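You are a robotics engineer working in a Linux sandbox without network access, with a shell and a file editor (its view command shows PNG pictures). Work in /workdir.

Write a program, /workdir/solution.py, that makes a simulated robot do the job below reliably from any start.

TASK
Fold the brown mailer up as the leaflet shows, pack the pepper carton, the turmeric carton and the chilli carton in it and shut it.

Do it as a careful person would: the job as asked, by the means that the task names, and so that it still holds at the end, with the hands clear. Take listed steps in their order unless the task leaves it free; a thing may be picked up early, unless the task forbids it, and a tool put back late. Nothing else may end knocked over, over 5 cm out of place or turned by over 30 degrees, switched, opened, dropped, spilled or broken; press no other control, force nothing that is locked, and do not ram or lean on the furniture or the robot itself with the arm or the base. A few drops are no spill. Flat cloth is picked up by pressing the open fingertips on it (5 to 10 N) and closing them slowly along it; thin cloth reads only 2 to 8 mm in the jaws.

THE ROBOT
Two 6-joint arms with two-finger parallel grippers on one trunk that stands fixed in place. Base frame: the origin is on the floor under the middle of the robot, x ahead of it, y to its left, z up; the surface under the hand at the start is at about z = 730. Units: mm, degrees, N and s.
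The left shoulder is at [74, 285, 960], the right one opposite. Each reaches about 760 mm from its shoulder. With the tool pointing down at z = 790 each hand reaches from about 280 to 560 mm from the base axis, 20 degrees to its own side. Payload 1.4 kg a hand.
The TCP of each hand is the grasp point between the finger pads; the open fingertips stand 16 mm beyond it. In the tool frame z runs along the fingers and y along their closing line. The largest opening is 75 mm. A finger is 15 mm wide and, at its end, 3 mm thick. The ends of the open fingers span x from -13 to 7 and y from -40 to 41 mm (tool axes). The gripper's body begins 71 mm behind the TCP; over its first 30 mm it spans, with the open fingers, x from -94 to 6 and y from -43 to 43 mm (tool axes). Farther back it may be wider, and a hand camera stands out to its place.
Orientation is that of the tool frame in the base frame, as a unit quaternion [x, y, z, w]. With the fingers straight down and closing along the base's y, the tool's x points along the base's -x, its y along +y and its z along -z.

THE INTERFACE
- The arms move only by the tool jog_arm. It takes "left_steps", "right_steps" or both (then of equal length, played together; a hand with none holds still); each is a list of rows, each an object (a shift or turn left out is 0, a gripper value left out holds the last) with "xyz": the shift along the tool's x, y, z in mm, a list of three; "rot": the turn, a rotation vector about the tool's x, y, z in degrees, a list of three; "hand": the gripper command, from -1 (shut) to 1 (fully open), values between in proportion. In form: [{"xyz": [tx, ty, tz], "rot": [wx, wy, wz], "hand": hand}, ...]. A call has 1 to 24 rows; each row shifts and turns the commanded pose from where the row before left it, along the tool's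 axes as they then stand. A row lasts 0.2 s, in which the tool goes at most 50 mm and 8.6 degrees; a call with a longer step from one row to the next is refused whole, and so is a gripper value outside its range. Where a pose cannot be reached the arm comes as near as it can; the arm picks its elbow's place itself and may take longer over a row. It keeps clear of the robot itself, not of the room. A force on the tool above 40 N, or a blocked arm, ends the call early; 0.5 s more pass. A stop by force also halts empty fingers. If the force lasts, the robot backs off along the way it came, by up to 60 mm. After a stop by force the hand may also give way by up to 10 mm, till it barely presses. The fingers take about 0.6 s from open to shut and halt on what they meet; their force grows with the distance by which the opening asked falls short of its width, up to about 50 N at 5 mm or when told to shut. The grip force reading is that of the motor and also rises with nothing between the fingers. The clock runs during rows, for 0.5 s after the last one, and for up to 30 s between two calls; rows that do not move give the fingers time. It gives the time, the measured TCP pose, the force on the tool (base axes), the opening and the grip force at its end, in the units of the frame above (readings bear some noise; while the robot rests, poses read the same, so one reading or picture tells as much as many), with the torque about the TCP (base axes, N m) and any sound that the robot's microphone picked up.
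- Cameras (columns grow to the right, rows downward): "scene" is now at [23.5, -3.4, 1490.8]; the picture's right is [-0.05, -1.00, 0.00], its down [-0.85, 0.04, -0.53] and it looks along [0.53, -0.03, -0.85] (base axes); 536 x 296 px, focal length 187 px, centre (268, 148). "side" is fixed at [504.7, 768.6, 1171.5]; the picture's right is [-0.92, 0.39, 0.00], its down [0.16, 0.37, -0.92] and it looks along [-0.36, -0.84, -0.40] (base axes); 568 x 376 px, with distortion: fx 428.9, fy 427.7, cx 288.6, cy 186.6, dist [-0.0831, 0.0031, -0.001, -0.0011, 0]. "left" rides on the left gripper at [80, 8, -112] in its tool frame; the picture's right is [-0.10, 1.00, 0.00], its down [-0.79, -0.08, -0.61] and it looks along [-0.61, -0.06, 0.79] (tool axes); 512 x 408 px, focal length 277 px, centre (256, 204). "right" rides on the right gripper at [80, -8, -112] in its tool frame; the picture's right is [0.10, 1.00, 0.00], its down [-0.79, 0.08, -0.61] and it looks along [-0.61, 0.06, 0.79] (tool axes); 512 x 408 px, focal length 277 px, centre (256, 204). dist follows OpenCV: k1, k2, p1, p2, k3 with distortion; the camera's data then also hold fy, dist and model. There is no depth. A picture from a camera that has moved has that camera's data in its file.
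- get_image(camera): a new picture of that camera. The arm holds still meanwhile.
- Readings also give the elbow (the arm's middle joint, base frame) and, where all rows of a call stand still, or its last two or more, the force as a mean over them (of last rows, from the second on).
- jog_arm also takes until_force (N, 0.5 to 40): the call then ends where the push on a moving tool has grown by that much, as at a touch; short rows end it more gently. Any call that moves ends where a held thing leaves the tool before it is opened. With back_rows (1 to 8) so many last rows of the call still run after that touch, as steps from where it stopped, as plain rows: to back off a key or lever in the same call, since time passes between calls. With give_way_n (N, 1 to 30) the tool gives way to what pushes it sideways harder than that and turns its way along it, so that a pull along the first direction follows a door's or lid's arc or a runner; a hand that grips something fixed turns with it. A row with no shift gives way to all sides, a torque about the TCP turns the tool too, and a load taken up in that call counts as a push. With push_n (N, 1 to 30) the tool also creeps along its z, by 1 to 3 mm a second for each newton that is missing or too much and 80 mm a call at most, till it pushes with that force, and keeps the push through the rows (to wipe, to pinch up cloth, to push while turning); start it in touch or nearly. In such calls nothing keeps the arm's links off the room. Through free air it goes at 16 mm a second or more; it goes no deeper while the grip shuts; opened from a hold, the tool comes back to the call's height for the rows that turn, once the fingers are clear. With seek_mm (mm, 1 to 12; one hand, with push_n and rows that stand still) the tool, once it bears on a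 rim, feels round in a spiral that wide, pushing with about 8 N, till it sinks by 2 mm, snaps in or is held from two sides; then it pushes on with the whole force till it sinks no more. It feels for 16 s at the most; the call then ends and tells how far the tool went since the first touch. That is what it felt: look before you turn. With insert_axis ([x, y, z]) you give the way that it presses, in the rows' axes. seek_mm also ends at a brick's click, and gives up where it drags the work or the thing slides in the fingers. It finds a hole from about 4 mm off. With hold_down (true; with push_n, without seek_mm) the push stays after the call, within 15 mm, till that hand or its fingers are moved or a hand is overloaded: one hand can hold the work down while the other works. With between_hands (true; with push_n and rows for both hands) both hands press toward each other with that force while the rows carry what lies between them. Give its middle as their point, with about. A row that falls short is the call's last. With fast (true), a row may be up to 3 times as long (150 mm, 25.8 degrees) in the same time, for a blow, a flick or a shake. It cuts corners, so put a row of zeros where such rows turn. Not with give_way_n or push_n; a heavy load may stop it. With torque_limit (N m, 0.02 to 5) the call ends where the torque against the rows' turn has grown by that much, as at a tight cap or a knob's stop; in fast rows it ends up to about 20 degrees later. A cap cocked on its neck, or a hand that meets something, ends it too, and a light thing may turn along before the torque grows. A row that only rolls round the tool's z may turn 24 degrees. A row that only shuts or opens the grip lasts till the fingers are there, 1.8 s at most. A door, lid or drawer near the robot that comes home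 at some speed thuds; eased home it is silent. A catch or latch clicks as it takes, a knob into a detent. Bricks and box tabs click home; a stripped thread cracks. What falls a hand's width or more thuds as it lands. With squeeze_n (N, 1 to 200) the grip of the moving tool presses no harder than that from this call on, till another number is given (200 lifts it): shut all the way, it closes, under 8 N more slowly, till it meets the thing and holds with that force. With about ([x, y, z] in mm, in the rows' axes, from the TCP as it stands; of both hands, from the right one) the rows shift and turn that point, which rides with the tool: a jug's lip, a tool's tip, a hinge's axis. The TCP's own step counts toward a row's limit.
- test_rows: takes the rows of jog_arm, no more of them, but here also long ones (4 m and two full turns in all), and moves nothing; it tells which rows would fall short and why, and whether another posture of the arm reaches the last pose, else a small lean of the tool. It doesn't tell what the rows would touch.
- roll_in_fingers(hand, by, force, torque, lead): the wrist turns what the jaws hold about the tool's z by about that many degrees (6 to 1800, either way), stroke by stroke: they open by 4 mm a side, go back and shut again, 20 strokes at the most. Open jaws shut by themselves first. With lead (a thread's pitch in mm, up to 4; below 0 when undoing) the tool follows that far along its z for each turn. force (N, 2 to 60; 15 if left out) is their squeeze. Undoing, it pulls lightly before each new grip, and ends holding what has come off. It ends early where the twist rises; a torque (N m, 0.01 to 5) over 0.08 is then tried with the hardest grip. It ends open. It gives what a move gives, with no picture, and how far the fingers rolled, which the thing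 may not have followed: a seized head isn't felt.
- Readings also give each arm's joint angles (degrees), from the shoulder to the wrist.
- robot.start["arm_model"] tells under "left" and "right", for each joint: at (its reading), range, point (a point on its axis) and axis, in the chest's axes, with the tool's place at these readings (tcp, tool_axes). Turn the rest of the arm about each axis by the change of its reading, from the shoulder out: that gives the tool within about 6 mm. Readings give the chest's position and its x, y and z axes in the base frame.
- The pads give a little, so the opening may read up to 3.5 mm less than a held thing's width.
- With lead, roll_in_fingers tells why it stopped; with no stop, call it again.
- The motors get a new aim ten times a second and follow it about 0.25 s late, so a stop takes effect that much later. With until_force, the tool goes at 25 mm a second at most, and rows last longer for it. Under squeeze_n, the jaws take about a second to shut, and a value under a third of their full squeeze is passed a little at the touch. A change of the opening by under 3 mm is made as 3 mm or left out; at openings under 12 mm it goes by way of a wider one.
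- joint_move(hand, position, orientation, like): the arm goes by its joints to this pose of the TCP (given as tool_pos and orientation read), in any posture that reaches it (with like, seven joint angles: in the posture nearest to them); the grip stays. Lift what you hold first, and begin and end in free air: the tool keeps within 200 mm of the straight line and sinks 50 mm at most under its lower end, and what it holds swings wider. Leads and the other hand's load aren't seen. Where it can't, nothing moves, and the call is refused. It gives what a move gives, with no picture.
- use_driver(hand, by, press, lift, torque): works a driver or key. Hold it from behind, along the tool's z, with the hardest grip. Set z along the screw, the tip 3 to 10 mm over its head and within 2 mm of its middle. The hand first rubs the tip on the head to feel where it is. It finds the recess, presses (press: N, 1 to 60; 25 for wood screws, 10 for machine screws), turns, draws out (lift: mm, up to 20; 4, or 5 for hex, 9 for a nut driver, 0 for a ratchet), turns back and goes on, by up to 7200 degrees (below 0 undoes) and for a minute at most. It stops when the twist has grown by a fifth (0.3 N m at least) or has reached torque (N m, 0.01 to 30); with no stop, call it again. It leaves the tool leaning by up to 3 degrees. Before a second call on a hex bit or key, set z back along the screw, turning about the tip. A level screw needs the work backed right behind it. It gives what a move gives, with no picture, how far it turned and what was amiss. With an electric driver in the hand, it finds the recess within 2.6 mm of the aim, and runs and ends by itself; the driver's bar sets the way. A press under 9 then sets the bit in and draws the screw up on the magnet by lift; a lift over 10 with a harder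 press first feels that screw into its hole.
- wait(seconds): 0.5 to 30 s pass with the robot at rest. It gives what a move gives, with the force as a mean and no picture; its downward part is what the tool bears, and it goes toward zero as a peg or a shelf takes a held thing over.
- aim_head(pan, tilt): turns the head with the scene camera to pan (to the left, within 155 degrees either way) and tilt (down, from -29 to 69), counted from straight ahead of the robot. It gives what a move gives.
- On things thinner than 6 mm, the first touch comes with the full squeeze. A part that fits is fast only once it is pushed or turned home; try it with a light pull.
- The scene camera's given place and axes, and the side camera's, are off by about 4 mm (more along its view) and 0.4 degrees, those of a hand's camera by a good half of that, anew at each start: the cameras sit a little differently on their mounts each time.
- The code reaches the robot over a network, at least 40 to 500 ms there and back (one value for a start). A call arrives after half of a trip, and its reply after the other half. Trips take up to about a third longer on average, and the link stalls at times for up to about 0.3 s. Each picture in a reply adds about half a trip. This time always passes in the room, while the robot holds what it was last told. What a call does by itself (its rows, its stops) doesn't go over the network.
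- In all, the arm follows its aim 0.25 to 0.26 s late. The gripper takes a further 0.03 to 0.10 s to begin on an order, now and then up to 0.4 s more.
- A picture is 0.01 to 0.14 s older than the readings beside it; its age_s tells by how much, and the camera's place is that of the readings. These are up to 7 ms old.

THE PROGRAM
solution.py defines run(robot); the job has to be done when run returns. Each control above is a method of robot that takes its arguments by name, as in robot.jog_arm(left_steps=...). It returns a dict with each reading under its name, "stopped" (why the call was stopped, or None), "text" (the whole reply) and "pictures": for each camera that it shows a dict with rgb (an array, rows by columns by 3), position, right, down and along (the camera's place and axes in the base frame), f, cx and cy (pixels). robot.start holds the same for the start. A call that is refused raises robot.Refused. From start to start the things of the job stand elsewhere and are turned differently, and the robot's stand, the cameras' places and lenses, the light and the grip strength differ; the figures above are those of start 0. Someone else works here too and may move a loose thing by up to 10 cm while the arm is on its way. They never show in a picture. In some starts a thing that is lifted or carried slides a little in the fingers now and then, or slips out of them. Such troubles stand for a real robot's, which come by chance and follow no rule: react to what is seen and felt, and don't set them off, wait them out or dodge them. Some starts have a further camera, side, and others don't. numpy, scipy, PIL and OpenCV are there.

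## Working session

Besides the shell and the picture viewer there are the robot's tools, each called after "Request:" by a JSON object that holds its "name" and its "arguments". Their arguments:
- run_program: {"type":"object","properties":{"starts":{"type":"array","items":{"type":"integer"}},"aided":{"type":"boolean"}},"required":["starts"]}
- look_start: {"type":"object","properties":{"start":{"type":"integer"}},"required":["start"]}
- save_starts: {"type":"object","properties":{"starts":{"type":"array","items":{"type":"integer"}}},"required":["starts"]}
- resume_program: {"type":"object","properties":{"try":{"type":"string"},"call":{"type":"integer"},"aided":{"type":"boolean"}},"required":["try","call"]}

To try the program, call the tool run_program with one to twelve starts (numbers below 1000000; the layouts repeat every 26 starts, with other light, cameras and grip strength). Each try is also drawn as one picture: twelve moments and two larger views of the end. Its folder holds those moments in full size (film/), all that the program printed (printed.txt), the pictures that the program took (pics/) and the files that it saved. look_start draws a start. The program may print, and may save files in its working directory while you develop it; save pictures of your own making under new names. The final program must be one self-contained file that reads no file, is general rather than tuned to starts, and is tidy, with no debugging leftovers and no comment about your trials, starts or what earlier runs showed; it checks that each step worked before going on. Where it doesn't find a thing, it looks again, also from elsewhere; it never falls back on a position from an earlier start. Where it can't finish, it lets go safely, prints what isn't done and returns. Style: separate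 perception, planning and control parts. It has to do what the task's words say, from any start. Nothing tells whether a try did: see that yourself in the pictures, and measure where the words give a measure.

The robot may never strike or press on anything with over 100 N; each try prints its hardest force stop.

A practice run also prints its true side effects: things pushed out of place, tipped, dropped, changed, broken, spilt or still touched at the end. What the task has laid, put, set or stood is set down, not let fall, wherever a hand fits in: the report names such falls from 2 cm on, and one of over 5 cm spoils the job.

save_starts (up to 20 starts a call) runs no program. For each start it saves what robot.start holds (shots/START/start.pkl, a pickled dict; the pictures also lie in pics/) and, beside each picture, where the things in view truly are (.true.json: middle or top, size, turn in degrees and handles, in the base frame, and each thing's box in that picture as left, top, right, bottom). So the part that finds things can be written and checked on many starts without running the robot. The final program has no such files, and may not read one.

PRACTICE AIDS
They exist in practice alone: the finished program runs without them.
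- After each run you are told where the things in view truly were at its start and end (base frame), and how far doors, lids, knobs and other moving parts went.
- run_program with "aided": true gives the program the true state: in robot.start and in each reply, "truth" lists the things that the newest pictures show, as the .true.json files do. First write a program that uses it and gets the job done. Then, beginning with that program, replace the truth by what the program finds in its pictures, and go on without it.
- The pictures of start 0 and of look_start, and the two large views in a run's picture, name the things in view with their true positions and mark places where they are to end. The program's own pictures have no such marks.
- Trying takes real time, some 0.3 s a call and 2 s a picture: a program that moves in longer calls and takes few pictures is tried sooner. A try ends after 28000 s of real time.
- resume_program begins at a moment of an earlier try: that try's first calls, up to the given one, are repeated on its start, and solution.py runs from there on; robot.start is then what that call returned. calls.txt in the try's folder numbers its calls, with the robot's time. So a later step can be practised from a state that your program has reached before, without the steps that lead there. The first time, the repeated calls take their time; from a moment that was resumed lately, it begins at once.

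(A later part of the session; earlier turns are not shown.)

```bash
cd /workdir && cat src/x_dev.py src/x_steps.py src/x_run.py src/x_survey.py tools/mk.sh tools/x.sh tools/mock.py tools/lib.py tools/t_flat.py tools/t_fold.py tools/cal1.py tools/dev.py tools/up.py tools/last.sh tools/lay.py; ls runs; python3 tools/lay.py
```

```text
import pickle
np.set_printoptions(suppress=True, precision=1, linewidth=160)
CAL = {LEFT: ([-0.13, 0.64, -0.32, 2.27, 0.74, -3.17], [0.35, -0.25, 0.13], [10.4, -2.19, 1.8]),
       RIGHT: ([-0.37, 2.29, -0.03, 1.31, -3.17, -2.6], [-0.01, -2.23, -0.36], [5.12, -7.22, -1.0])}
TRUE_NAMES = {'front wall': 'front', 'back wall': 'back', 'lid': 'lid', 'tuck flap': 'tuck', 'lid flap': 'tuck', 'tuck': 'tuck'}
for _s in ('left', 'right'):
    for _a, _b in (('front ear', 'fear'), ('back ear', 'bear'), ('lid wing', 'wing'), ('outer wall', 'outer'), ('wall top', 'top'), ('inner wall', 'inner')):
        TRUE_NAMES[f'{_s} {_a}'] = _b + _s[0].upper()


class Spy:
    """Wraps the robot: logs calls and keeps the newest truth."""
    def __init__(self, robot):
        self.robot, self.start, self.Refused = robot, robot.start, robot.Refused
        self.things, self.log, self.last = {}, [], robot.start
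        self.see(robot.start)

    def see(self, r):
        for t in r.get('truth') or []:
            self.things[t['name']] = t
        self.fresh = {t['name'] for t in r.get('truth') or []}

    def __getattr__(self, name):
        def call(**k):
            r = getattr(self.robot, name)(**k)
            self.see(r)
            if 'time' in r: self.last = r
            snd = [l for l in r['text'].split('\n') if any(w in l.lower() for w in ('sound', 'hear', 'microphone', 'click'))]
            if snd: print('   SOUND', snd)
            self.log.append(dict(call=name, args=k, reply={a: b for a, b in r.items() if a != 'text'}))
            return r
        return call

    def angles(self):
        return {TRUE_NAMES.get(n[13:], n[13:]): t['now'] for n, t in self.things.items() if 'now' in t}

    def mailer(self):
        t = self.things['brown mailer']
        return pose(rot(Z, t['yaw']), [t['centre'][0], t['centre'][1], 741.0])


class DevBase:
    def __init__(self, robot):
        self.spy = Spy(robot)
        self.mock = type(robot).__name__ == 'Mock'
        self.driver = Driver(self.spy)
        self.arms = self.driver.arms
        self.world = World()
        self.router = Router(self.arms, self.world)
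        self.stager = Stager(self.arms, self.world)
        self.shown = {}
        for s, arm in self.arms.items():
            arm.offsets = np.array(CAL[s][0])
            arm.mount = pose(np.eye(3), arm.kin.base) @ pose(from_rotvec(CAL[s][1]), CAL[s][2]) @ pose(np.eye(3), -arm.kin.base)
            arm.forget()
        if self.mock:
            robot.attach(self)
        self.look(first=True)

    def look(self, first=False, cam=None):
        if self.mock and not first:
            return
        if cam:
            self.spy.get_image(camera=cam)
        self.world.mailer = self.spy.mailer()
        self.world.angles.update({n: a for n, a in self.spy.angles().items() if first or any(TRUE_NAMES.get(f[13:]) == n for f in self.spy.fresh)})
        for n, t in self.spy.things.items():
            if n.endswith('carton'):
                self.world.cartons[n.split()[0]] = pose(rot(Z, t['yaw']), t['centre'])

    def shot(self, cam='side'):
        self.spy.get_image(camera=cam)
        if not self.mock and any(abs(a - self.shown.get(n, 0)) > 0.6 for n, a in self.spy.angles().items()):
            self.say('  seen')

    def say(self, tag, hand=None):
        if self.mock:
            return self.spy.robot.mark(tag)
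        ang = {n: a for n, a in self.spy.angles().items() if abs(a - self.shown.get(n, 0)) > 0.6}
        self.shown.update(ang)
        t = self.spy.things['brown mailer']
        s = f"#{len(self.spy.log)} {self.spy.last['time']:.0f}s {tag} M{t['centre'][0]:.0f},{t['centre'][1]:.0f},{t['yaw']:.0f}" + (f" tilt{t['tilt']}" if t['tilt'] else '')
        s += ' ' + ' '.join(f'{n}={a:.0f}' for n, a in ang.items())
        for h in ([] if hand is None else hand if isinstance(hand, list) else [hand]):
            arm = self.arms[h.side]
            s += f" |{arm.name[0]} {h.local(arm.where())} F{(h.frame[:3, :3].T @ arm.force * [h.side, 1, 1]).round(0)}"
        print(s)

    def save(self):
        pickle.dump({'log': self.spy.log, 'start': self.spy.start}, open('log.pkl', 'wb'))

    def reach(self, goals):
        for paths in self.router.plan(goals):
            self.driver.play(paths)
            for s in paths:
                self.arms[s].aim = goals[s]

    def move(self, *a, **k):
        self.driver.move(*a, **k)


STEPS = [('drag', lambda j: j.drag((378, 8), -90)), ('front', Job.fold_front), ('back', Job.fold_back),
         ('earsL', lambda j: j.fold_ears(LEFT)), ('earsR', lambda j: j.fold_ears(RIGHT)),
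         ('sideR', lambda j: j.roll_side(RIGHT)), ('sideL', lambda j: j.roll_side(LEFT)),
         ('pepper', lambda j: j.pack(LEFT, 'pepper', -48)), ('turmeric', lambda j: j.pack(RIGHT, 'turmeric', 48)),
         ('chilli', lambda j: j.pack(RIGHT, 'chilli', 0)), ('end', lambda j: j.take_lid(LEFT)), ('wingR', lambda j: j.fold_wing(RIGHT)), ('wingL', lambda j: j.fold_wing(LEFT)),
         ('close', lambda j: j.close_lid(RIGHT)), ('done', None)]


def checkpoint(job, name):
    if not job.mock:
        state = dict(arms={s: (a.command, a.aim.__dict__, a.sent_opening, a.mount, a.offsets) for s, a in job.arms.items()}, world=job.world.__dict__,
                     things=job.spy.things, calls=job.before + len(job.spy.log), model=job.spy.start['arm_model'])
        pickle.dump(state, open(f'cp_{name}.pkl', 'wb'))
        print('== checkpoint', name, state['calls'])


def run(robot):
    state = pickle.loads(bytes.fromhex(RESUME)) if RESUME else None
    if state:
        robot.start.setdefault('arm_model', state['model'])
        robot.start['truth'] = list(state['things'].values())
    job = Job(robot)
    job.before = 0
    if state:
        job.before = state['calls']
        job.world.__dict__.update(state['world'])
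        for s, (command, aim, opening, mount, offsets) in state['arms'].items():
            a = job.arms[s]
            a.command, a.aim, a.sent_opening, a.mount, a.offsets = command, Aim(**aim), opening, mount, offsets
            if job.mock:
                robot.T[a.name], robot.w[a.name] = command, opening
    names = [n for n, _ in STEPS]
    try:
        for name, step in STEPS[names.index(FIRST) if FIRST else 0:names.index(LAST) + 1 if LAST else None]:
            checkpoint(job, name)
            if job.mock: print('==', name)
            step(job)
        checkpoint(job, names[names.index(LAST) + 1] if LAST and LAST != names[-1] else 'end')
    except Trouble as t:
        print('TROUBLE', t)
        job.say('trouble')
    job.shot()
    job.save()


CAL = {s: ([0.]*6, [0.]*3, [0.]*3) for s in (LEFT, RIGHT)}
VIEWS = [((8, -12), -60, 310), ((5, -14), 0, 270), ((45, -5), -90, 260), ((12, -33), -96, 250), ((35, 0), -140, 260), ((32, 0), 0, 250), ((20, 10), -90, 230)]


def view(hand, spot, distance):
    eye = np.array([80.0, -8.0, -112.0])
    return hand(*spot, tip=eye + distance * unit([-0.36, 0.03, 0.93]), opening=75)


def run(robot):
    job = DevBase(robot)
    M = job.world.mailer
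    F = pose(rot(Z, -90), [300, 0, 740])
    job.spy.aim_head(pan=0, tilt=58)
    job.reach({s: Hand(F, s, lean=(10, -10), camera=-45, opening=75)(430, -20, 240) for s in (RIGHT, LEFT)})
    for cam in ('scene', 'left', 'right'):
        job.spy.get_image(camera=cam)
    job.look()
    M = job.world.mailer
    F = pose(rot(Z, -90), np.maximum(apply(M, [0, 40, 0]), [330, -999, 0]))
    for lean, camera, distance in VIEWS:
        try:
            job.reach({s: view(Hand(F, s, lean=lean, camera=camera), (95 if (camera, lean[0]) == (0, 5) else 62, 0, 0), distance) for s in (RIGHT, LEFT)})
        except Trouble as t:
            print(lean, camera, t)
            continue
        job.say(f'{lean} {camera}', [Hand(F, s) for s in (RIGHT, LEFT)])
        for cam in ('left', 'right'):
            job.spy.get_image(camera=cam)
    if job.mock: return
    job.save()
#!/bin/bash
cd /workdir; cat src/kin.py src/blank.py src/solid.py src/arms.py src/world.py src/route.py src/stage.py "$@" > solution.py; python3 -c "import ast;ast.parse(open('/workdir/solution.py').read())"; date
#!/bin/bash
# x.sh FIRST LAST [run number to resume from]
cd /workdir
python3 - "$@" > /tmp/x_head.py <<'P'
import sys,glob,pickle
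first,last=[a if a!='-' else '' for a in sys.argv[1:3]]
res=''
if len(sys.argv)>3:
    f=glob.glob(f'/workdir/runs/{int(sys.argv[3]):03d}_*/cp_{first}.pkl')[0]; res=open(f,'rb').read().hex()
    print('resume',f.split('/')[3],'call',pickle.load(open(f,'rb'))['calls'],file=sys.stderr)
print(f'\nFIRST,LAST,RESUME={first!r},{last!r},{res!r}')
P
tools/mk.sh src/x_dev.py src/x_ops.py src/x_steps.py /tmp/x_head.py src/x_run.py
# kinematic mock: plays solution.py, reports clearances at each mark and draws them
import sys,os,copy,pickle,json,glob,time
sys.path.insert(0,'/workdir/tools')
import numpy as np, geo
from dev import tile
G={'__name__':'sol'}; exec(compile(open('/workdir/solution.py').read(),'solution.py','exec'),G); globals().update({k:v for k,v in G.items() if not k.startswith('__')})
NAMES=[f'f{i}' for i in range(6) for s in 'ab']+['body','motor','cam','rod','j5','l4','j4','fore']
class Mock:
    class Refused(Exception): pass
    def __init__(s,n=1):
        s.start=pickle.load(open(f'/workdir/shots/{n}/start.pkl','rb'))
        T={}
        for f in glob.glob(f'/workdir/shots/{n}/pics/*.true.json'):
            for t in json.load(open(f))['things']: T[t['name']]=t
        s.truth=s.start['truth']=list(T.values())
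        s.T={h:pose(Rot.from_quat(s.start[h+'_orientation']).as_matrix(),s.start[h+'_tool_pos']) for h in ('left','right')}
        s.w={h:75 for h in s.T}; s.t=0; s.n=0; s.worst={}; s.ims=[]; s.tags=[]
    def attach(s,job): s.job=job
    def low(s,k,v,info):
        if k not in s.worst or v<s.worst[k][0]: s.worst[k]=(v,info)
    def check(s):
        S={}
        for a in s.job.arms.values():
            q=a.kin.ik(s.T[a.name]); S[a.name]=so=a.solids(q,s.w[a.name]); p,r=so.beads()
            room=np.minimum(q-a.kin.limits[:,0],a.kin.limits[:,1]-q); room[2]-=20
            s.low(a.name[0]+'m',room.min(),f'j{room.argmin()+1}')
            s.low(a.name[0]+'plat',(PLATFORM.distances(p)-r).min(),'')
            s.low(a.name[0]+'floor',(p[:,2]-r)[so.owner>=10].min()-740,'')
        p,r=S['left'].beads(); d=S['right'].distances(p)-r; s.low('arms',d.min(),NAMES[d.min(1).argmin()]); s.S=S
    def mark(s,tag):
        s.check(); w=s.job.world; fr=panel_frames(w.angles); out=''
        for h,so in s.S.items():
            hits=[]
            for n,p in PANEL_POINTS.items():
                P=apply(w.mailer@fr[n],p); P=P[P[:,2]>745]
                if len(P):
                    d=so.distances(P).min(1)
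                    if d.min()<7: hits.append(f'{n}:{NAMES[d.argmin()]}:{d.min():.0f}')
            if hits: out+=f' {h[0]}[{" ".join(hits)}]'
        lim={'m':8,'plat':20,'floor':12,'arms':22}
        bad=' '.join(f'{k}={v[0]:.0f}{v[1]}' for k,v in s.worst.items() if v[0]<lim[k if k=='arms' else k[1:]])
        if out or bad or os.environ.get('ALL'): print(f'{s.n:3d} {s.t:4.0f}s {tag:14s}',out,'  !!'+bad if bad else ''); s.worst={}
        if any(tag.startswith(a) for a in sys.argv[1:]):
            hands={a.name:(a.pose_at(a.kin.ik(s.T[a.name])),s.w[a.name]) for a in s.job.arms.values()}
            for eye in json.loads(os.environ.get('EYES','[[60,-520,330],[520,160,300]]')):
                s.ims.append(geo.scene(w.mailer,w.angles,hands,eye,tag,620,size=(480,400)))
    def reply(s):
        s.n+=1
        r=dict(time=s.t,stopped=None,text='',truth=s.truth)
        for h in s.T:
            r[h+'_tool_pos']=s.T[h][:3,3].tolist(); r[h+'_orientation']=Rot.from_matrix(s.T[h][:3,:3]).as_quat().tolist()
            r[h+'_contact_force']=[0,0,4.]; r[h+'_gripper_width']=s.w[h]; r[h+'_grasp_force']=0
        return r
    def jog_arm(s,left_steps=None,right_steps=None,**k):
        S={h:v for h,v in (('left',left_steps),('right',right_steps)) if v}
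        for i in range(len(next(iter(S.values())))):
            for h,v in S.items():
                assert np.linalg.norm(v[i]['xyz'])<=50 and np.linalg.norm(v[i]['rot'])<=8.6
                s.T[h]=s.T[h]@pose(from_rotvec(v[i].get('rot',[0,0,0])),v[i].get('xyz',[0,0,0]))
                if 'hand' in v[i]: s.w[h]=(v[i]['hand']+1)*37.5
            s.t+=.2; s.check()
        s.t+=.9
        return s.reply()
    def joint_move(s,hand,position,orientation,**k):
        s.T[hand]=pose(Rot.from_quat(orientation).as_matrix(),position); s.t+=1.5; return s.reply()
    def wait(s,seconds): s.t+=seconds; return s.reply()
    def aim_head(s,**k): return s.reply()
    def get_image(s,camera): s.n+=1; return dict(stopped=None,text='',truth=s.truth,pictures={camera:None})
os.chdir('/tmp'); m=Mock(int(os.environ.get('START',1)))
try: G['run'](m)
finally:
    if m.ims: tile(m.ims,4,'m')
print('time',round(m.t))
import sys,pickle,glob,json,time,os
sys.path.insert(0,'/workdir/tools')
from dev import tile
for _f in ('kin','blank','solid','arms','world','route','stage','pic','track','cartons'):
    if os.path.exists(f'/workdir/src/{_f}.py'): exec(compile(open(f'/workdir/src/{_f}.py').read(),_f,'exec'),globals())
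np.set_printoptions(suppress=True,precision=1,linewidth=170)
TRUE_NAMES = {'front wall': 'front', 'back wall': 'back', 'lid': 'lid', 'tuck flap': 'tuck'}
for _s in ('left', 'right'):
    for _a, _b in (('front ear', 'fear'), ('back ear', 'bear'), ('lid wing', 'wing'), ('outer wall', 'outer'), ('wall top', 'top'), ('inner wall', 'inner')):
        TRUE_NAMES[f'{_s} {_a}'] = _b + _s[0].upper()
def shots(name):
    """yields (camera, shot, last reply with readings, things so far, fresh names)"""
    L=pickle.load(open(glob.glob(f'/workdir/runs/{name}/log.pkl')[0],'rb')); st=L['start']; last=st
    things={t['name']:t for t in st.get('truth') or []}; out=[]
    for e in L['log']:
        r=e['reply']
        if 'time' in r: last=r
        things={**things,**{t['name']:t for t in r.get('truth') or []}}
        if e['call']=='get_image': out.append((e['args']['camera'],r['pictures'][e['args']['camera']],last,things,{t['name'] for t in r.get('truth') or []}))
    return st,out
def tpose(t,z=None): return level(t['centre'][0],t['centre'][1],t['yaw'],z or t['centre'][2])
def tangles(things): return {TRUE_NAMES[n[13:]]:t['now'] for n,t in things.items() if 'now' in t and n[13:] in TRUE_NAMES}
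def perr(A,B): D=inv(B)@A; return np.r_[D[:2,3],wrap(heading(D))]
def draw(shot,seen,pic=None,text=''):
    im=shot['rgb'].copy()
    if pic is not None: im=(im*(.5+.5*pic.free[...,None])).astype(np.uint8)
    if len(seen.index):
        for p,n,s in zip(seen.pixels,seen.normals,seen.support()):
            d=np.array([-n[1],n[0]])*4
            cv2.line(im,tuple(np.int32((p-d)*16)),tuple(np.int32((p+d)*16)),(0,0,255) if s>.4 else (255,0,0),1,cv2.LINE_AA,4)
    cv2.putText(im,text,(4,14),0,.45,(255,255,255),1,cv2.LINE_AA)
    return im
exec(open('/workdir/tools/lib.py').read())
ims=[]
for n in sys.argv[1].split(','):
    st,S=shots(f'032_start{n}'); arms={s:Arm(s,st) for s in (1,-1)}; w=World(); tr=Tracker(arms,w)
    for k,(cam,shot,last,th,_) in enumerate(S):
        for a in arms.values(): a.read(last); a.forget()
        p=Picture(shot); arm={'left':arms[-1],'right':arms[1]}.get(cam)
        if cam=='scene':
            p.hide(PLATFORM)
            for a in arms.values(): p.hide(a.solids(a.joints(),a.width))
            v=TopView(p,740.); w.board,_=v.find_board(); w.mailer,_=v.find_blank(w); w.mailer[2,3]=741
        before=arm.pose_at(arm.joints()) if arm else None; M0=w.mailer
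        t=time.time(); share=tr.update(p,arm); t=time.time()-t
        s=f'{n} {k} {cam[0]} share {share:.2f} n {len(tr.seen.index)} t {t:.2f} M {perr(w.mailer,tpose(th["brown mailer"]))}'
        if arm:
            D=inv(inv(M0)@before)@inv(w.mailer)@tr.tool; s+=f' innov {rotvec(D[:3,:3])} {D[:3,3]} tips {[round(r[1],1) for r in tr.fingertips()]}'.replace('np.float64','')
        x=tr.gather(); bad=[]
        for d in ([12,9,3],[-20,14,-5],[7,-25,8]):
            y=x.copy(); y[:3]+=d; import copy as cp; t2=cp.copy(tr); c=tr.cov.copy(); c[:3,:3]+=np.diag([9,9,2.]); c[25:31,25:31]=np.diag(np.square(tr.WOBBLE_SPREAD))
            y2=t2.search(y,c,True); _,_,sn=t2.refine(y,y2,c); wt=sn.weight*~sn.on_board; bad.append(sn.support()@wt/(wt.sum()+3)); tr.sight(x,1)
        print(s,np.round(bad,2).tolist()); ims.append(draw(shot,tr.seen,p,f'{n} {k}')[:330,:512])
    for a in arms.values(): print(a.errors.reshape(4,6))
sel=[int(a) for a in sys.argv[2].split(',')] if len(sys.argv)>2 else range(9)
tile([ims[k] for k in sel],3,'a')
exec(open('/workdir/tools/lib.py').read())
ims=[]; rng=np.random.default_rng(int(os.environ.get('SEED',0)))
err,cov,board=pickle.load(open('/workdir/v/cal1.pkl','rb'))
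st1=pickle.load(open('/workdir/shots/1/start.pkl','rb'))
for n in sys.argv[1].split(','):
    st,S=shots(f'0{n}_start1'); st.setdefault('arm_model',st1['arm_model'])
    for k,(cam,shot,last,th,fresh) in enumerate(S):
        if cam=='side': continue
        arms={s:Arm(s,st) for s in (1,-1)}; w=World(); tr=Tracker(arms,w); tr.cov=cov.copy(); w.board=board
        for s,a in arms.items(): a.set_errors(err[s]); a.read(last); a.forget()
        T=tpose(th['brown mailer'],741); A={**w.angles,**tangles(th)}
        w.mailer=T@level(*rng.normal(size=3)*[6,6,3],0)
        sp={c:(8. if 20<A[c] and c[:3] not in ('out','top','inn') and not(c[1:4]=='ear' and A['outer'+c[-1]]>45) and not (c=='front' and A['outerL']>45) else 1.5) for c in A}
        if A['back']>20: sp['lid']=6.
        w.angles={c:A[c]+rng.normal()*sp[c] for c in A}; tr.loosen(7,3.5,**sp)
        arm=arms[1 if cam=='right' else -1]; p=Picture(shot); t=time.time()
        share=tr.update(p,arm); t=time.time()-t; sd=dict(zip(CREASES,np.sqrt(np.diag(tr.cov))[6:22]))
        fr={TRUE_NAMES.get(f[13:]) for f in fresh}
        print(len(ims),n,k,cam[0],f'{share:.2f} n{len(tr.seen.index)} {t:.1f}s tilt{th["brown mailer"]["tilt"]}',perr(w.mailer,T),' '.join(f'{c}{"" if c in fr else "?"}{A[c]:.0f}:{w.angles[c]-A[c]:+.0f}±{sd[c]:.0f}' for c in A if sp[c]>3))
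        if os.environ.get("DBG")==str(len(ims)): print({n:int((EDGES.panel[tr.seen.index]==j).sum()) for j,n in enumerate(PANELS)},{c:round(a) for c,a in A.items()})
        ims.append(draw(shot,tr.seen,p,f'{len(ims)}')[:330])
sel=[int(a) for a in sys.argv[2].split(',')] if len(sys.argv)>2 else range(min(12,len(ims)))
tile([ims[k] for k in sel],3,'a')
exec(open('/workdir/tools/lib.py').read())
L=pickle.load(open('/workdir/runs/004_start1/log.pkl','rb')); st=L['start']; th={t['name']:t for t in st['truth']}
arms={s:Arm(s,st) for s in (1,-1)}; w=World(); tr=Tracker(arms,w); w.mailer=tpose(th['brown mailer'],741)
tr.cov[:3,:3]*=1e-4; I=[]
for k,e in enumerate([e for e in L['log'] if e['tag']=='shot']):
    if e['cam'] not in ('left','right'): continue
    for a in arms.values(): a.read(e['state']); a.forget()
    arm=arms[1 if e['cam']=='right' else -1]; before=arm.pose_at(arm.joints()); p=Picture(e['pic'])
    share=tr.update(p,arm); D=inv(before)@tr.tool
    if len(sys.argv)>1: print(k,e['cam'][0],e.get('name'),f'{share:.2f}',len(tr.seen.index),rotvec(D[:3,:3]),D[:3,3],arm.joints().round(0))
    if share>.6: I.append(D[:3,3])
print(len(I),np.sqrt((np.array(I)**2).sum(1)))
for a in arms.values(): print(a.errors.reshape(4,6))
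pickle.dump(({s:a.errors for s,a in arms.items()},tr.cov,w.board),open('/workdir/v/cal1.pkl','wb'))
import sys,pickle,glob; sys.path.insert(0,'/workdir/src')
from kin import *
np.set_printoptions(suppress=True,precision=2,linewidth=170)
def load(n):
    return pickle.load(open(glob.glob(f'/workdir/runs/{n:03d}_*/log.pkl')[0],'rb'))
def campose(p):
    R=np.column_stack([p['right'],p['down'],p['along']]); U,_,V=np.linalg.svd(R)
    return pose(U@V,p['position'])
def Kof(p): return np.array([[p['f'],0,p['cx']],[0,p.get('fy',p['f']),p['cy']],[0,0,1.]])
def truthM(tr):
    t=[t for t in tr if t['name']=='brown mailer'][0]
    return pose(rot(Z,t['yaw']),t['centre'])
def ortho(p,C,s=2.0,box=(-230,-130,230,270),z=0.8):
    # C: camera in mailer frame
    W=inv(C); H=Kof(p)@np.column_stack([W[:3,0],W[:3,1],W[:3,3]+z*W[:3,2]])
    A=np.array([[1/s,0,box[0]],[0,-1/s,box[3]],[0,0,1]])
    return cv2.warpPerspective(p['rgb'],H@A,(int((box[2]-box[0])*s),int((box[3]-box[1])*s)),flags=cv2.WARP_INVERSE_MAP|cv2.INTER_LINEAR)
def tile(ims,cols,out,sc=1):
    ims=[cv2.resize(i,None,fx=sc,fy=sc,interpolation=cv2.INTER_CUBIC if sc>1 else cv2.INTER_AREA) if sc!=1 else i for i in ims]
    ims=[np.dstack([i]*3) if i.ndim==2 else i for i in ims]
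    h=max(i.shape[0] for i in ims); w=max(i.shape[1] for i in ims)
    M=np.zeros(((len(ims)+cols-1)//cols*h,cols*w,3),np.uint8)
    for k,i in enumerate(ims): M[k//cols*h:k//cols*h+i.shape[0],k%cols*w:k%cols*w+i.shape[1]]=i
    cv2.imwrite('/workdir/v/'+out+'.png',M[...,::-1])
import sys, cv2, numpy as np
# usage: up.py out scale file[:x0,y0,x1,y1] ... ; tiles
out=sys.argv[1]; sc=float(sys.argv[2]); cols=int(sys.argv[3])
ims=[]
for a in sys.argv[4:]:
    p=a.split(':'); im=cv2.imread(p[0])
    if len(p)>1:
        x0,y0,x1,y1=map(int,p[1].split(',')); im=im[y0:y1,x0:x1]
    ims.append(cv2.resize(im,None,fx=sc,fy=sc,interpolation=cv2.INTER_CUBIC if sc>1 else cv2.INTER_AREA))
h=max(i.shape[0] for i in ims); w=max(i.shape[1] for i in ims)
rows=(len(ims)+cols-1)//cols
M=np.zeros((rows*h,cols*w,3),np.uint8)
for k,i in enumerate(ims):
    M[k//cols*h:k//cols*h+i.shape[0],k%cols*w:k%cols*w+i.shape[1]]=i
cv2.imwrite(out,M)
#!/bin/bash
# prints the last run's output and tiles its last n pictures
cd /workdir; date; d=$(ls -d runs/* | tail -1); echo $d; [ -n "$4" ] && cut -c1-220 $d/printed.txt | tail -$4; tail -1 $d/calls.txt; python3 tools/up.py v/a.png ${2:-1.2} ${3:-3} $(ls $d/pics/*.png | grep -v /000_ | tail -${1:-6})
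from dev import *
import json
for n in range(26):
    T={}
    for f in glob.glob(f'/workdir/shots/{n}/pics/*.true.json'):
        for t in json.load(open(f))['things']: T[t['name']]=t
    b=T.get('sample parcel work board'); m=T['brown mailer']
    s=f"{n:2d} M{m['centre'][:2]} {m['yaw']:6.0f} "
    if b: s+=f"B{b['centre'][:2]} {b['yaw']} x+y={sum(b['centre'][:2]):.0f} "
    for c in ('pepper','turmeric','chilli'):
        t=T.get(c+' carton'); s+=f"{c[0]}{[int(a) for a in t['centre'][:2]]}{t['yaw']:.0f} " if t else '- '
    st=pickle.load(open(f'/workdir/shots/{n}/start.pkl','rb'))
    print(s,np.array(st['chest position']).round(0), [k for k in T if 'mailer' not in k and 'carton' not in k and 'board' not in k])
003_start0
004_start1
005_start1
006_start1
007_start1
008_start1
009_start1
010_start1
011_start1
012_start1
013_start1
014_start1
015_start1
016_start1
017_start1
018_start1
019_start1
020_start1
021_start1
022_start1
023_start1
024_start1
025_start1
026_start1
027_start1
028_start1
029_start1
030_start1
031_start1
032_start0
032_start10
032_start13
032_start18
 0 M[237.0, -30.0]    -90 B[305.0, -30.0] -90.0 x+y=275 p[276, 310]-164 t[217, -333]-117 c[354, -392]95  [ -0.  -0. 960.] []
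 1 M[401.0, 5.0]    -45 p[256, 248]-132 t[552, -187]-11 c[677, -146]-64  [  0.   0. 960.] []
 2 M[472.0, -66.0]    -45 p[385, 172]-72 t[704, -135]-22 c[714, -325]-17  [  0.  -0. 960.] []
 3 M[472.0, -66.0]    -45 B[520.0, -18.0] -45.0 x+y=502 p[310, 218]-2 t[591, -317]116 c[670, -124]160  [  0.   0. 960.] []
 4 M[472.0, -66.0]    -45 p[397, 173]-70 t[610, -318]28 c[689, -200]-80  [ -0.  -0. 960.] []
 5 M[441.0, 36.0]    -25 B[520.0, 53.0] -45.0 x+y=573 p[313, 301]-17 t[615, -208]-98 c[750, -226]1  [ -0.  -0. 960.] []
 6 M[472.0, 5.0]    -45 B[520.0, 53.0] -45.0 x+y=573 p[269, 75]-117 t[670, -270]139 c[755, -199]-151  [  0.  -0. 960.] []
 7 M[401.0, -66.0]    -45 B[449.0, -18.0] -45.0 x+y=431 p[216, 96]106 t[538, -317]134 c[593, -133]124  [ -0.  -0. 960.] []
 8 M[472.0, 5.0]    -45 B[520.0, 53.0] -45.0 x+y=573 p[339, 243]-136 t[742, -218]161 c[639, -236]69  [  0.   0. 960.] []
 9 M[472.0, 5.0]    -45 B[520.0, 53.0] -45.0 x+y=573 p[313, 271]-69 t[637, -268]-89 c[715, -231]35  [ -0.   0. 960.] []
10 M[400.0, 29.0]   -171 B[449.0, -18.0] -45.0 x+y=431 p[184, 120]-130 t[544, -255]122 c[629, -329]107  [ -0.   0. 960.] []
11 M[435.0, -63.0]    -46 p[272, 220]31 t[694, -294]-10 c[658, -108]100  [ -0.  -0. 960.] []
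12 M[401.0, 5.0]    -45 B[449.0, 53.0] -45.0 x+y=502 p[269, 255]-87 t[562, -238]147 c[467, -187]124  [ -0.   0. 960.] []
13 M[401.0, -66.0]    -45 B[449.0, -18.0] -45.0 x+y=431 p[216, 7]-156 t[617, -248]51 c[595, -140]114  [  0.  -0. 960.] []
14 M[432.0, -94.0]    -18 B[438.0, -10.0] -45.0 x+y=428 p[230, 196]140 t[706, -233]90 c[591, -336]142  [ -0.  -0. 960.] []
15 M[366.0, -30.0]    -45 p[209, 223]76 t[601, -270]161 c[641, -203]-148  [ -0.  -0. 960.] []
16 M[401.0, 5.0]    -45 B[449.0, 53.0] -45.0 x+y=502 p[242, 271]150 t[604, -281]-44 c[632, -90]-102  [ -0.   0. 960.] []
17 M[348.0, -14.0]    -45 B[365.0, 63.0] -45.0 x+y=428 p[234, 255]75 t[630, -144]52 c[526, -233]124  [ -0.  -0. 960.] []
18 M[499.0, -104.0]    -47 B[487.0, 8.0] -45.0 x+y=495 p[331, 228]-5 t[676, -260]-31 c[768, -223]61  [  0.  -0. 960.] []
19 M[401.0, -66.0]    -45 p[339, 158]103 t[580, -308]59 c[676, -245]-128  [  0.   0. 960.] []
20 M[453.0, 17.0]    -45 B[501.0, 65.0] -45.0 x+y=566 p[248, 286]-171 t[707, -219]-176 c[738, -125]-68  [  0.   0. 960.] []
21 M[409.0, -74.0]    -45 B[457.0, -26.0] -45.0 x+y=431 p[229, 222]46 t[668, -263]-64 c[479, -267]117  [ -0.   0. 960.] []
22 M[472.0, 5.0]    -45 B[520.0, 53.0] -45.0 x+y=573 p[330, 288]-161 t[609, -233]159 c[763, -155]-72  [  0.  -0. 960.] []
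23 M[472.0, -66.0]    -45 B[520.0, -18.0] -45.0 x+y=502 p[371, 169]134 t[725, -185]-118 c[712, -289]156  [  0.   0. 960.] []
24 M[436.0, -30.0]    -45 B[484.0, 18.0] -45.0 x+y=502 p[238, 180]-33 t[572, -260]92 c[666, -293]81  [ -0.   0. 960.] []
25 M[401.0, 5.0]    -45 B[449.0, 53.0] -45.0 x+y=502 p[210, 288]-141 t[602, -138]123 c[713, -145]73  [  0.  -0. 960.] []
```

```bash
cd /workdir && python3 tools/up.py v/a.png 1.5 2 shots/0/pics/000_scene.png shots/1/pics/000_scene.png shots/13/pics/000_scene.png shots/10/pics/000_scene.png && cat runs/031_start1/printed.txt | cut -c1-200 | head -70; ls runs/031_start1 runs/032_start0
```

```text
== checkpoint end 125
#3 281s wall M379,6,-90 front=90 fearR=89 innerL=103 topL=76 outerL=90 bearL=89 fearL=89 wingL=-1 outerR=90 topR=81 back=60 innerR=98 bearR=89 wingR=18 |r [ 59.  -47.6  36.3] F[ 2. -1. 10.]
#6 288s lid held 1.0 M376,9,-89 tilt2 front=92 bearL=90 wingL=0 lid=24 |l [63.3 56.6 81.1] F[ 2.  6. -3.]
#8 289s   seen M376,9,-89 tilt2 lid=23
#8 289s push 0 M376,9,-89 tilt2  |l [63.5 56.8 81.5] F[ 2.  2. -2.]
#10 291s push 3 M375,10,-88 tilt2  |l [63.5 55.5 80.9] F[ 1.  6. -2.]
#12 293s   seen M375,10,-88 tilt2 topR=80 innerR=99
#12 293s push 6 M375,10,-88 tilt2  |l [63.  54.1 80.3] F[3. 4. 0.]
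#14 294s   seen M374,10,-88 tilt1 topR=79 innerR=100
#14 294s push 10 M374,10,-88 tilt1  |l [63.1 51.7 78.7] F[5. 7. 2.]
#17 298s   seen M367,7,-89 tilt2 topR=78 innerR=101 bearR=90 lid=22
== checkpoint wingR 142
#19 305s w90 M364,6,-90 tilt2 back=71 wingR=94 |r [80.2 11.5 93.5] F[ 1. -2. -0.]
#20 307s w135 M364,6,-90 tilt2 wingR=145 |r [57.4 23.  90. ] F[1. 1. 1.]
#22 309s back M364,6,-90 tilt2 wingR=77 |r [101.7  18.4  93.4] F[-1. -0.  0.]
#24 310s back M364,6,-90 tilt2 wingR=95 |r [80.2 11.1 92.9] F[ 1.  4. -2.]
#25 313s w135 M364,6,-89 tilt2 wingR=143 |r [58.2 22.7 88.9] F[ 1. -3.  2.]
#28 317s back M364,6,-89 tilt2 wingR=84 |r [102.2  19.4  94.6] F[-1. -3.  1.]
#30 319s back M364,6,-90 tilt2 wingR=95 |r [80.3 12.5 93.8] F[ 1.  4. -1.]
#31 321s w135 M364,6,-89 tilt2 wingR=147 |r [57.7 24.2 89.2] F[ 2. -3.  2.]
#34 332s back M364,6,-89 tilt2 wingR=88 |r [102.2  18.4  93. ] F[-2. -3.  2.]
#36 333s back M363,6,-90 tilt2 wingR=96 |r [79.8 11.7 92.1] F[ 1.  1. -1.]
#37 336s w180 M364,8,-89 tilt1 wingR=172 |r [58.7 43.6 83.5] F[-0. -2.  3.]
width 3.9
== checkpoint wingL 163
#39 340s released M365,9,-92 wingL=1
#41 345s w90 M364,9,-92 wingL=96 |l [79.5 12.1 93.2] F[ 2.  1. -1.]
#42 348s w180 M366,7,-91 wingL=172 lid=24 |l [56.6 49.6 89.2] F[ 1. -0.  7.]
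width 4.4
== checkpoint close 168
#44 352s released M367,5,-89 lid=25 wingR=103
#48 360s t118 M369,6,-88 tilt1 back=70 lid=51 tuck=99 |r [ 18.3 -15.6 106.1] F[ 3. -6.  2.]
#50 362s wedge M370,6,-87 tuck=103 |r [ 16.3 -15.2 106.1] F[-2.  4.  2.]
#52 365s released M369,9,-87 wingL=103 lid=51 tuck=100
#55 368s entry M372,10,-87 lid=80 tuck=95 |r [ 14.5 -34.1  70.6] F[-2.  2.  2.]
#58 371s in M373,11,-87 lid=92 tuck=90 |r [ 13.8 -36.2  52.9] F[-0.  0.  4.]
#61 374s down15 M376,11,-88 front=91 lid=95 tuck=78 |r [15.2 -6.4 67.9] F[-1.  2.  3.]
#64 377s shut M376,11,-88 wingL=106 lid=97 wingR=106 tuck=78 |r [15.  -9.2 61.1] F[ 5. -4. 26.]
#65 377s   seen M376,11,-88 wingL=107 wingR=107
#66 377s   seen M376,11,-88 wingL=108 wingR=108
#69 381s   seen M374,7,-89 lid=96
== checkpoint done 196
runs/031_start1:
calls.txt
cp_close.pkl
cp_done.pkl
cp_end.pkl
cp_wingL.pkl
cp_wingR.pkl
film
film.png
log.pkl
pics
printed.txt
solution.py

runs/032_start0:
calls.txt
film
film.png
log.pkl
pics
printed.txt
solution.py
```

View /workdir/v/a.png

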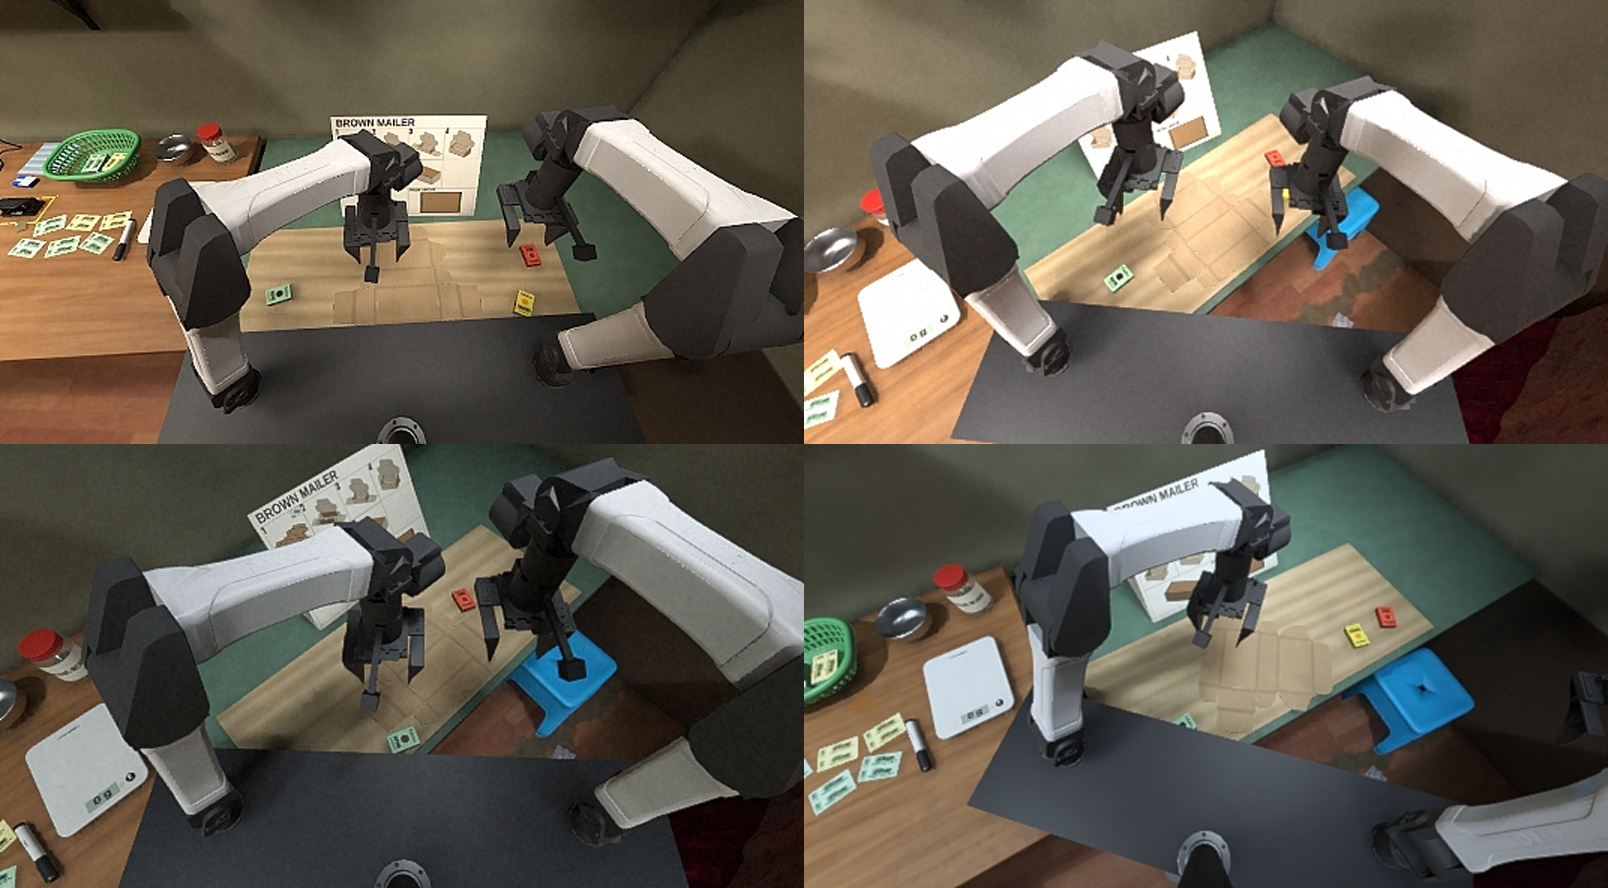

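```bash
cd /workdir && grep -l "backear" runs/*/printed.txt | tail -3; f=$(grep -l "backear" runs/*/printed.txt | tail -1); cut -c1-170 $f | head -60; f=$(grep -l "b157" runs/*/printed.txt | tail -1); echo $f; grep -B12 -A4 b157 $f | cut -c1-170
```

```text
runs/023_start1/printed.txt
runs/024_start1/printed.txt
runs/025_start1/printed.txt
== checkpoint back 14
#2 39s pinched M381,15,-87 front=90 fearR=-6 fearL=-6 |l [ 39.  -46.4  36.9] F[-0.  0.  2.]
#5 44s under M381,22,-85 tilt4 front=77 innerL=1 topL=1 outerL=1 bearL=4 back=1 wingR=2 |r [100.9 147.9   4.8] F[ 1.  1. -0.]
#7 52s hold M380,23,-84 bearL=1 back=4 lid=2 wingR=8 |l [ 70.5 -11.9  -2.6] F[ 6.  0. 13.]
#8 55s b40 M387,24,-79 outerL=0 back=26 lid=6 wingR=49 |r [ 58.6 132.6  48.5] F[ 2.  8. -3.]
#10 58s b110 M373,19,-89 bearL=-6 wingL=-9 back=106 lid=3 wingR=24 |r [52.2 15.4 65.9] F[-1.  6. -1.]
#11 60s rest M373,19,-89 bearL=-2 back=50 lid=1 |r [ 53.8 110.3  50.9] F[-0. -0.  1.]
#12 63s flap M371,20,-89 back=49 |l [134.3 -14.5  -2.7] F[ 6. -2. 14.]
#13 66s b120 M369,19,-90 wingL=-1 back=117 lid=2 |r [53.9  1.4 55.4] F[-1.  5. -1.]
#14 68s b157 M368,19,-90 bearL=-20 back=152 bearR=-19 lid=-1 wingR=18 |r [ 53.8 -18.6  21.4] F[ 3. -0. 20.]
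#15 68s   seen M368,19,-90 bearL=-24 back=153 bearR=-23
#16 73s free M368,18,-90 bearL=-11 bearR=-11 |r [135.2  77.7  46.3] F[-1. -4.  0.]
== checkpoint earsL 32
#21 85s wall M378,21,-90 front=90 outerR=1 back=74 |r [ 50.7 -46.7  41.3] F[-1.  0. 13.]
#23 92s backear90 M378,21,-90 bearL=95 |l [86.1 22.6 31.5] F[1. 1. 2.]
#24 94s backear M378,21,-90 bearL=164 back=64 |l [56.3 50.1 30.2] F[-0. -1.  1.]
#26 97s free M378,21,-90 bearL=87 bearR=-10 |l [76.5 -9.5 74.5] F[-2.  1. -3.]
#28 105s frontear90 M379,20,-90 fearL=94 |l [86.7 -5.6 28.5] F[2. 0. 2.]
#29 107s frontear M377,21,-89 fearL=172 |l [ 48.4 -33.5  25.2] F[2. 4. 1.]
#31 109s free M377,21,-89 fearL=93 |l [ 94.4 -12.7  74.6] F[-1.  1. -2.]
== checkpoint earsR 45
#36 119s wall M375,9,-90 front=90 |l [ 56.6 -47.8  37.9] F[ 5. -0. 10.]
#38 127s backear90 M375,8,-90 back=84 bearR=95 |r [88.7 28.9 32.3] F[ 1.  0. -1.]
#39 130s backear M375,8,-90 back=54 bearR=168 |r [58.7 54.2 27. ] F[ 2. -2.  2.]
#41 132s free M375,8,-90 back=58 bearR=89 |r [77.3 -4.  75.7] F[-1.  3. -2.]
#43 139s frontear90 M376,7,-90 fearR=98 |r [86.6 -4.  28.3] F[ 1. -2.  1.]
#44 142s frontear M375,7,-90 fearR=172 |r [ 46.4 -36.   25.3] F[ 1.  3. -1.]
#46 144s free M375,7,-90 fearR=92 |r [ 94.9 -12.3  76.3] F[-2.  3. -1.]
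== checkpoint sideR 60
#48 150s under M375,7,-90 outerR=8 topR=-10 back=58 innerR=-10 |r [189.1 -11.5 -14.3] F[ 6.  1. -3.]
#49 152s s45 M376,8,-89 outerR=56 topR=7 innerR=6 |r [130.7  -7.8  76.6] F[ 1.  3. -1.]
#51 156s s85 M376,8,-89 outerR=91 topR=64 innerR=13 bearR=90 |r [57.5 -8.8 65.1] F[ 2. -1.  2.]
#53 157s s110 M376,8,-89 topR=86 innerR=26 bearR=90 |r [54.3 -8.7 45.7] F[ 2. -2.  2.]
#54 157s   seen M376,8,-89 outerR=90
#55 161s shut M376,8,-89 fearR=92 back=60 innerR=80 |r [82.1 -5.8 26.5] F[ 5. -3. 13.]
#56 161s   seen M376,8,-89 fearR=92 bearR=90
#57 161s   seen M376,8,-89 fearR=94 outerR=91 innerR=81
#58 163s open M376,8,-89 fearR=89 outerR=88 topR=82 innerR=72 bearR=89 |r [82.4 -5.9 24.2] F[ 1. -0.  5.]
#61 166s   seen M376,1,-88 front=86 fearL=91 topR=79 innerR=69
== checkpoint end 77
runs/025_start1/printed.txt
== checkpoint back 14
#2 39s pinched M381,15,-87 front=90 fearR=-6 fearL=-6 |l [ 39.  -46.4  36.9] F[-0.  0.  2.]
#5 44s under M381,22,-85 tilt4 front=77 innerL=1 topL=1 outerL=1 bearL=4 back=1 wingR=2 |r [100.9 147.9   4.8] F[ 1.  1. -0.]
#7 52s hold M380,23,-84 bearL=1 back=4 lid=2 wingR=8 |l [ 70.5 -11.9  -2.6] F[ 6.  0. 13.]
#8 55s b40 M387,24,-79 outerL=0 back=26 lid=6 wingR=49 |r [ 58.6 132.6  48.5] F[ 2.  8. -3.]
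#10 58s b110 M373,19,-89 bearL=-6 wingL=-9 back=106 lid=3 wingR=24 |r [52.2 15.4 65.9] F[-1.  6. -1.]
#11 60s rest M373,19,-89 bearL=-2 back=50 lid=1 |r [ 53.8 110.3  50.9] F[-0. -0.  1.]
#12 63s flap M371,20,-89 back=49 |l [134.3 -14.5  -2.7] F[ 6. -2. 14.]
#13 66s b120 M369,19,-90 wingL=-1 back=117 lid=2 |r [53.9  1.4 55.4] F[-1.  5. -1.]
#14 68s b157 M368,19,-90 bearL=-20 back=152 bearR=-19 lid=-1 wingR=18 |r [ 53.8 -18.6  21.4] F[ 3. -0. 20.]
#15 68s   seen M368,19,-90 bearL=-24 back=153 bearR=-23
#16 73s free M368,18,-90 bearL=-11 bearR=-11 |r [135.2  77.7  46.3] F[-1. -4.  0.]
== checkpoint earsL 32
#21 85s wall M378,21,-90 front=90 outerR=1 back=74 |r [ 50.7 -46.7  41.3] F[-1.  0. 13.]
```

```bash
cd /workdir && f=$(grep -l "s110" runs/*/printed.txt | tail -1); echo $f; cut -c1-190 $f | head -50
```

```text
runs/029_start1/printed.txt
== checkpoint sideR 60
#4 152s under M376,7,-90 front=90 fearR=92 innerL=1 topL=1 outerL=1 bearL=86 fearL=92 wingL=-1 outerR=23 topR=10 back=58 innerR=10 bearR=89 wingR=18 |r [167.8  -5.4  43.2] F[ 1.  2. -3.]
#5 156s s110 M376,7,-90 outerR=90 topR=87 innerR=26 bearR=90 |r [55.2 -8.8 45.9] F[ 1. -0.  4.]
#6 159s shut 5.8 M376,7,-90 fearR=90 topR=72 back=59 innerR=108 |r [85.6 -4.1 27.9] F[-0.  0.  6.]
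   SOUND ['heard: click']
#8 163s tilt 13 9.4 M378,15,-92 topR=88 innerR=93 |r [80.5 -6.5 25.6] F[ 5. -2. 16.]
#10 165s   seen M378,15,-91 tilt1 outerR=90 topR=82 innerR=98
== checkpoint sideL 70
#14 174s under M376,10,-90 tilt1 innerL=9 outerL=26 outerR=90 |l [165.4  -6.3  45.4] F[ 1.  2. -1.]
#15 178s s110 M377,10,-90 innerL=19 outerL=90 bearL=90 outerR=90 |l [54.1 -9.3 46.4] F[ 2. -1.  3.]
#16 181s shut 5.6 M377,8,-90 front=89 innerL=108 outerL=90 bearL=89 fearL=89 |l [84.4 -4.6 28. ] F[ 1. -1.  1.]
#18 185s tilt 13 8.2 M381,-4,-89 innerL=98 outerL=90 bearL=90 topR=81 bearR=89 |l [74.1 -6.3 25.8] F[ 5. -0. 16.]
   SOUND ['heard: click']
#19 186s tilt 18 10.7 M381,-5,-88 innerL=87 |l [74.8 -7.1 25.4] F[ 5. -2. 18.]
#21 188s   seen M377,-2,-91 tilt3 innerL=104 outerL=90 bearL=89
== checkpoint pepper 81
pull [[256. 247. 757.]
 [350. 250. 757.]] 13.5 {'lean': (0, 10), 'camera': -90, 'tip': 'the lowest corner of the fingertips', 'opening': 0.0} {'lean': (0, 0), 'camera': -90, 'tip': 'the lowest corner of the finger
#28 202s pulled [331. 248. 748.] [  -0.   -0. -128.] M377,0,-90 innerL=103 topL=76
#31 208s took 38.2 M377,0,-90 
#33 212s over 38.2 M377,0,-90 
#35 215s down M377,0,-90  |l [47.3  0.9 12.9] F[-1.  1.  0.]
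pepper [-47.   2.   9.] [ 0.  0. -1.]
== checkpoint turmeric 98
#42 228s took 38.2 M377,0,-90 
#44 234s over 38.2 M377,0,-90 
#46 237s down M377,0,-90  |r [48.9  0.4 10.8] F[-0.  1.  2.]
turmeric [46.  2.  9.] [0. 0. 1.]
== checkpoint chilli 109
pull [[ 677. -146.  757.]
 [ 540. -200.  757.]] 12.0 {'lean': (0, -40), 'camera': -90, 'tip': 'the lowest corner of the fingertips', 'opening': 0.0} {'lean': (0, -10), 'camera': -90, 'tip': 'the lowest corner of the 
#55 254s pulled [ 577. -186.  748.] [  0.   0. -63.] M377,0,-90 
#58 259s took 38.2 M377,0,-90 
#60 265s over 38.2 M377,0,-90 
#62 268s down M377,0,-90  |r [0.7 0.1 7. ] F[ 1. -0.  2.]
chilli [-3.  3.  9.] [0. 0. 0.]
== checkpoint end 125
```

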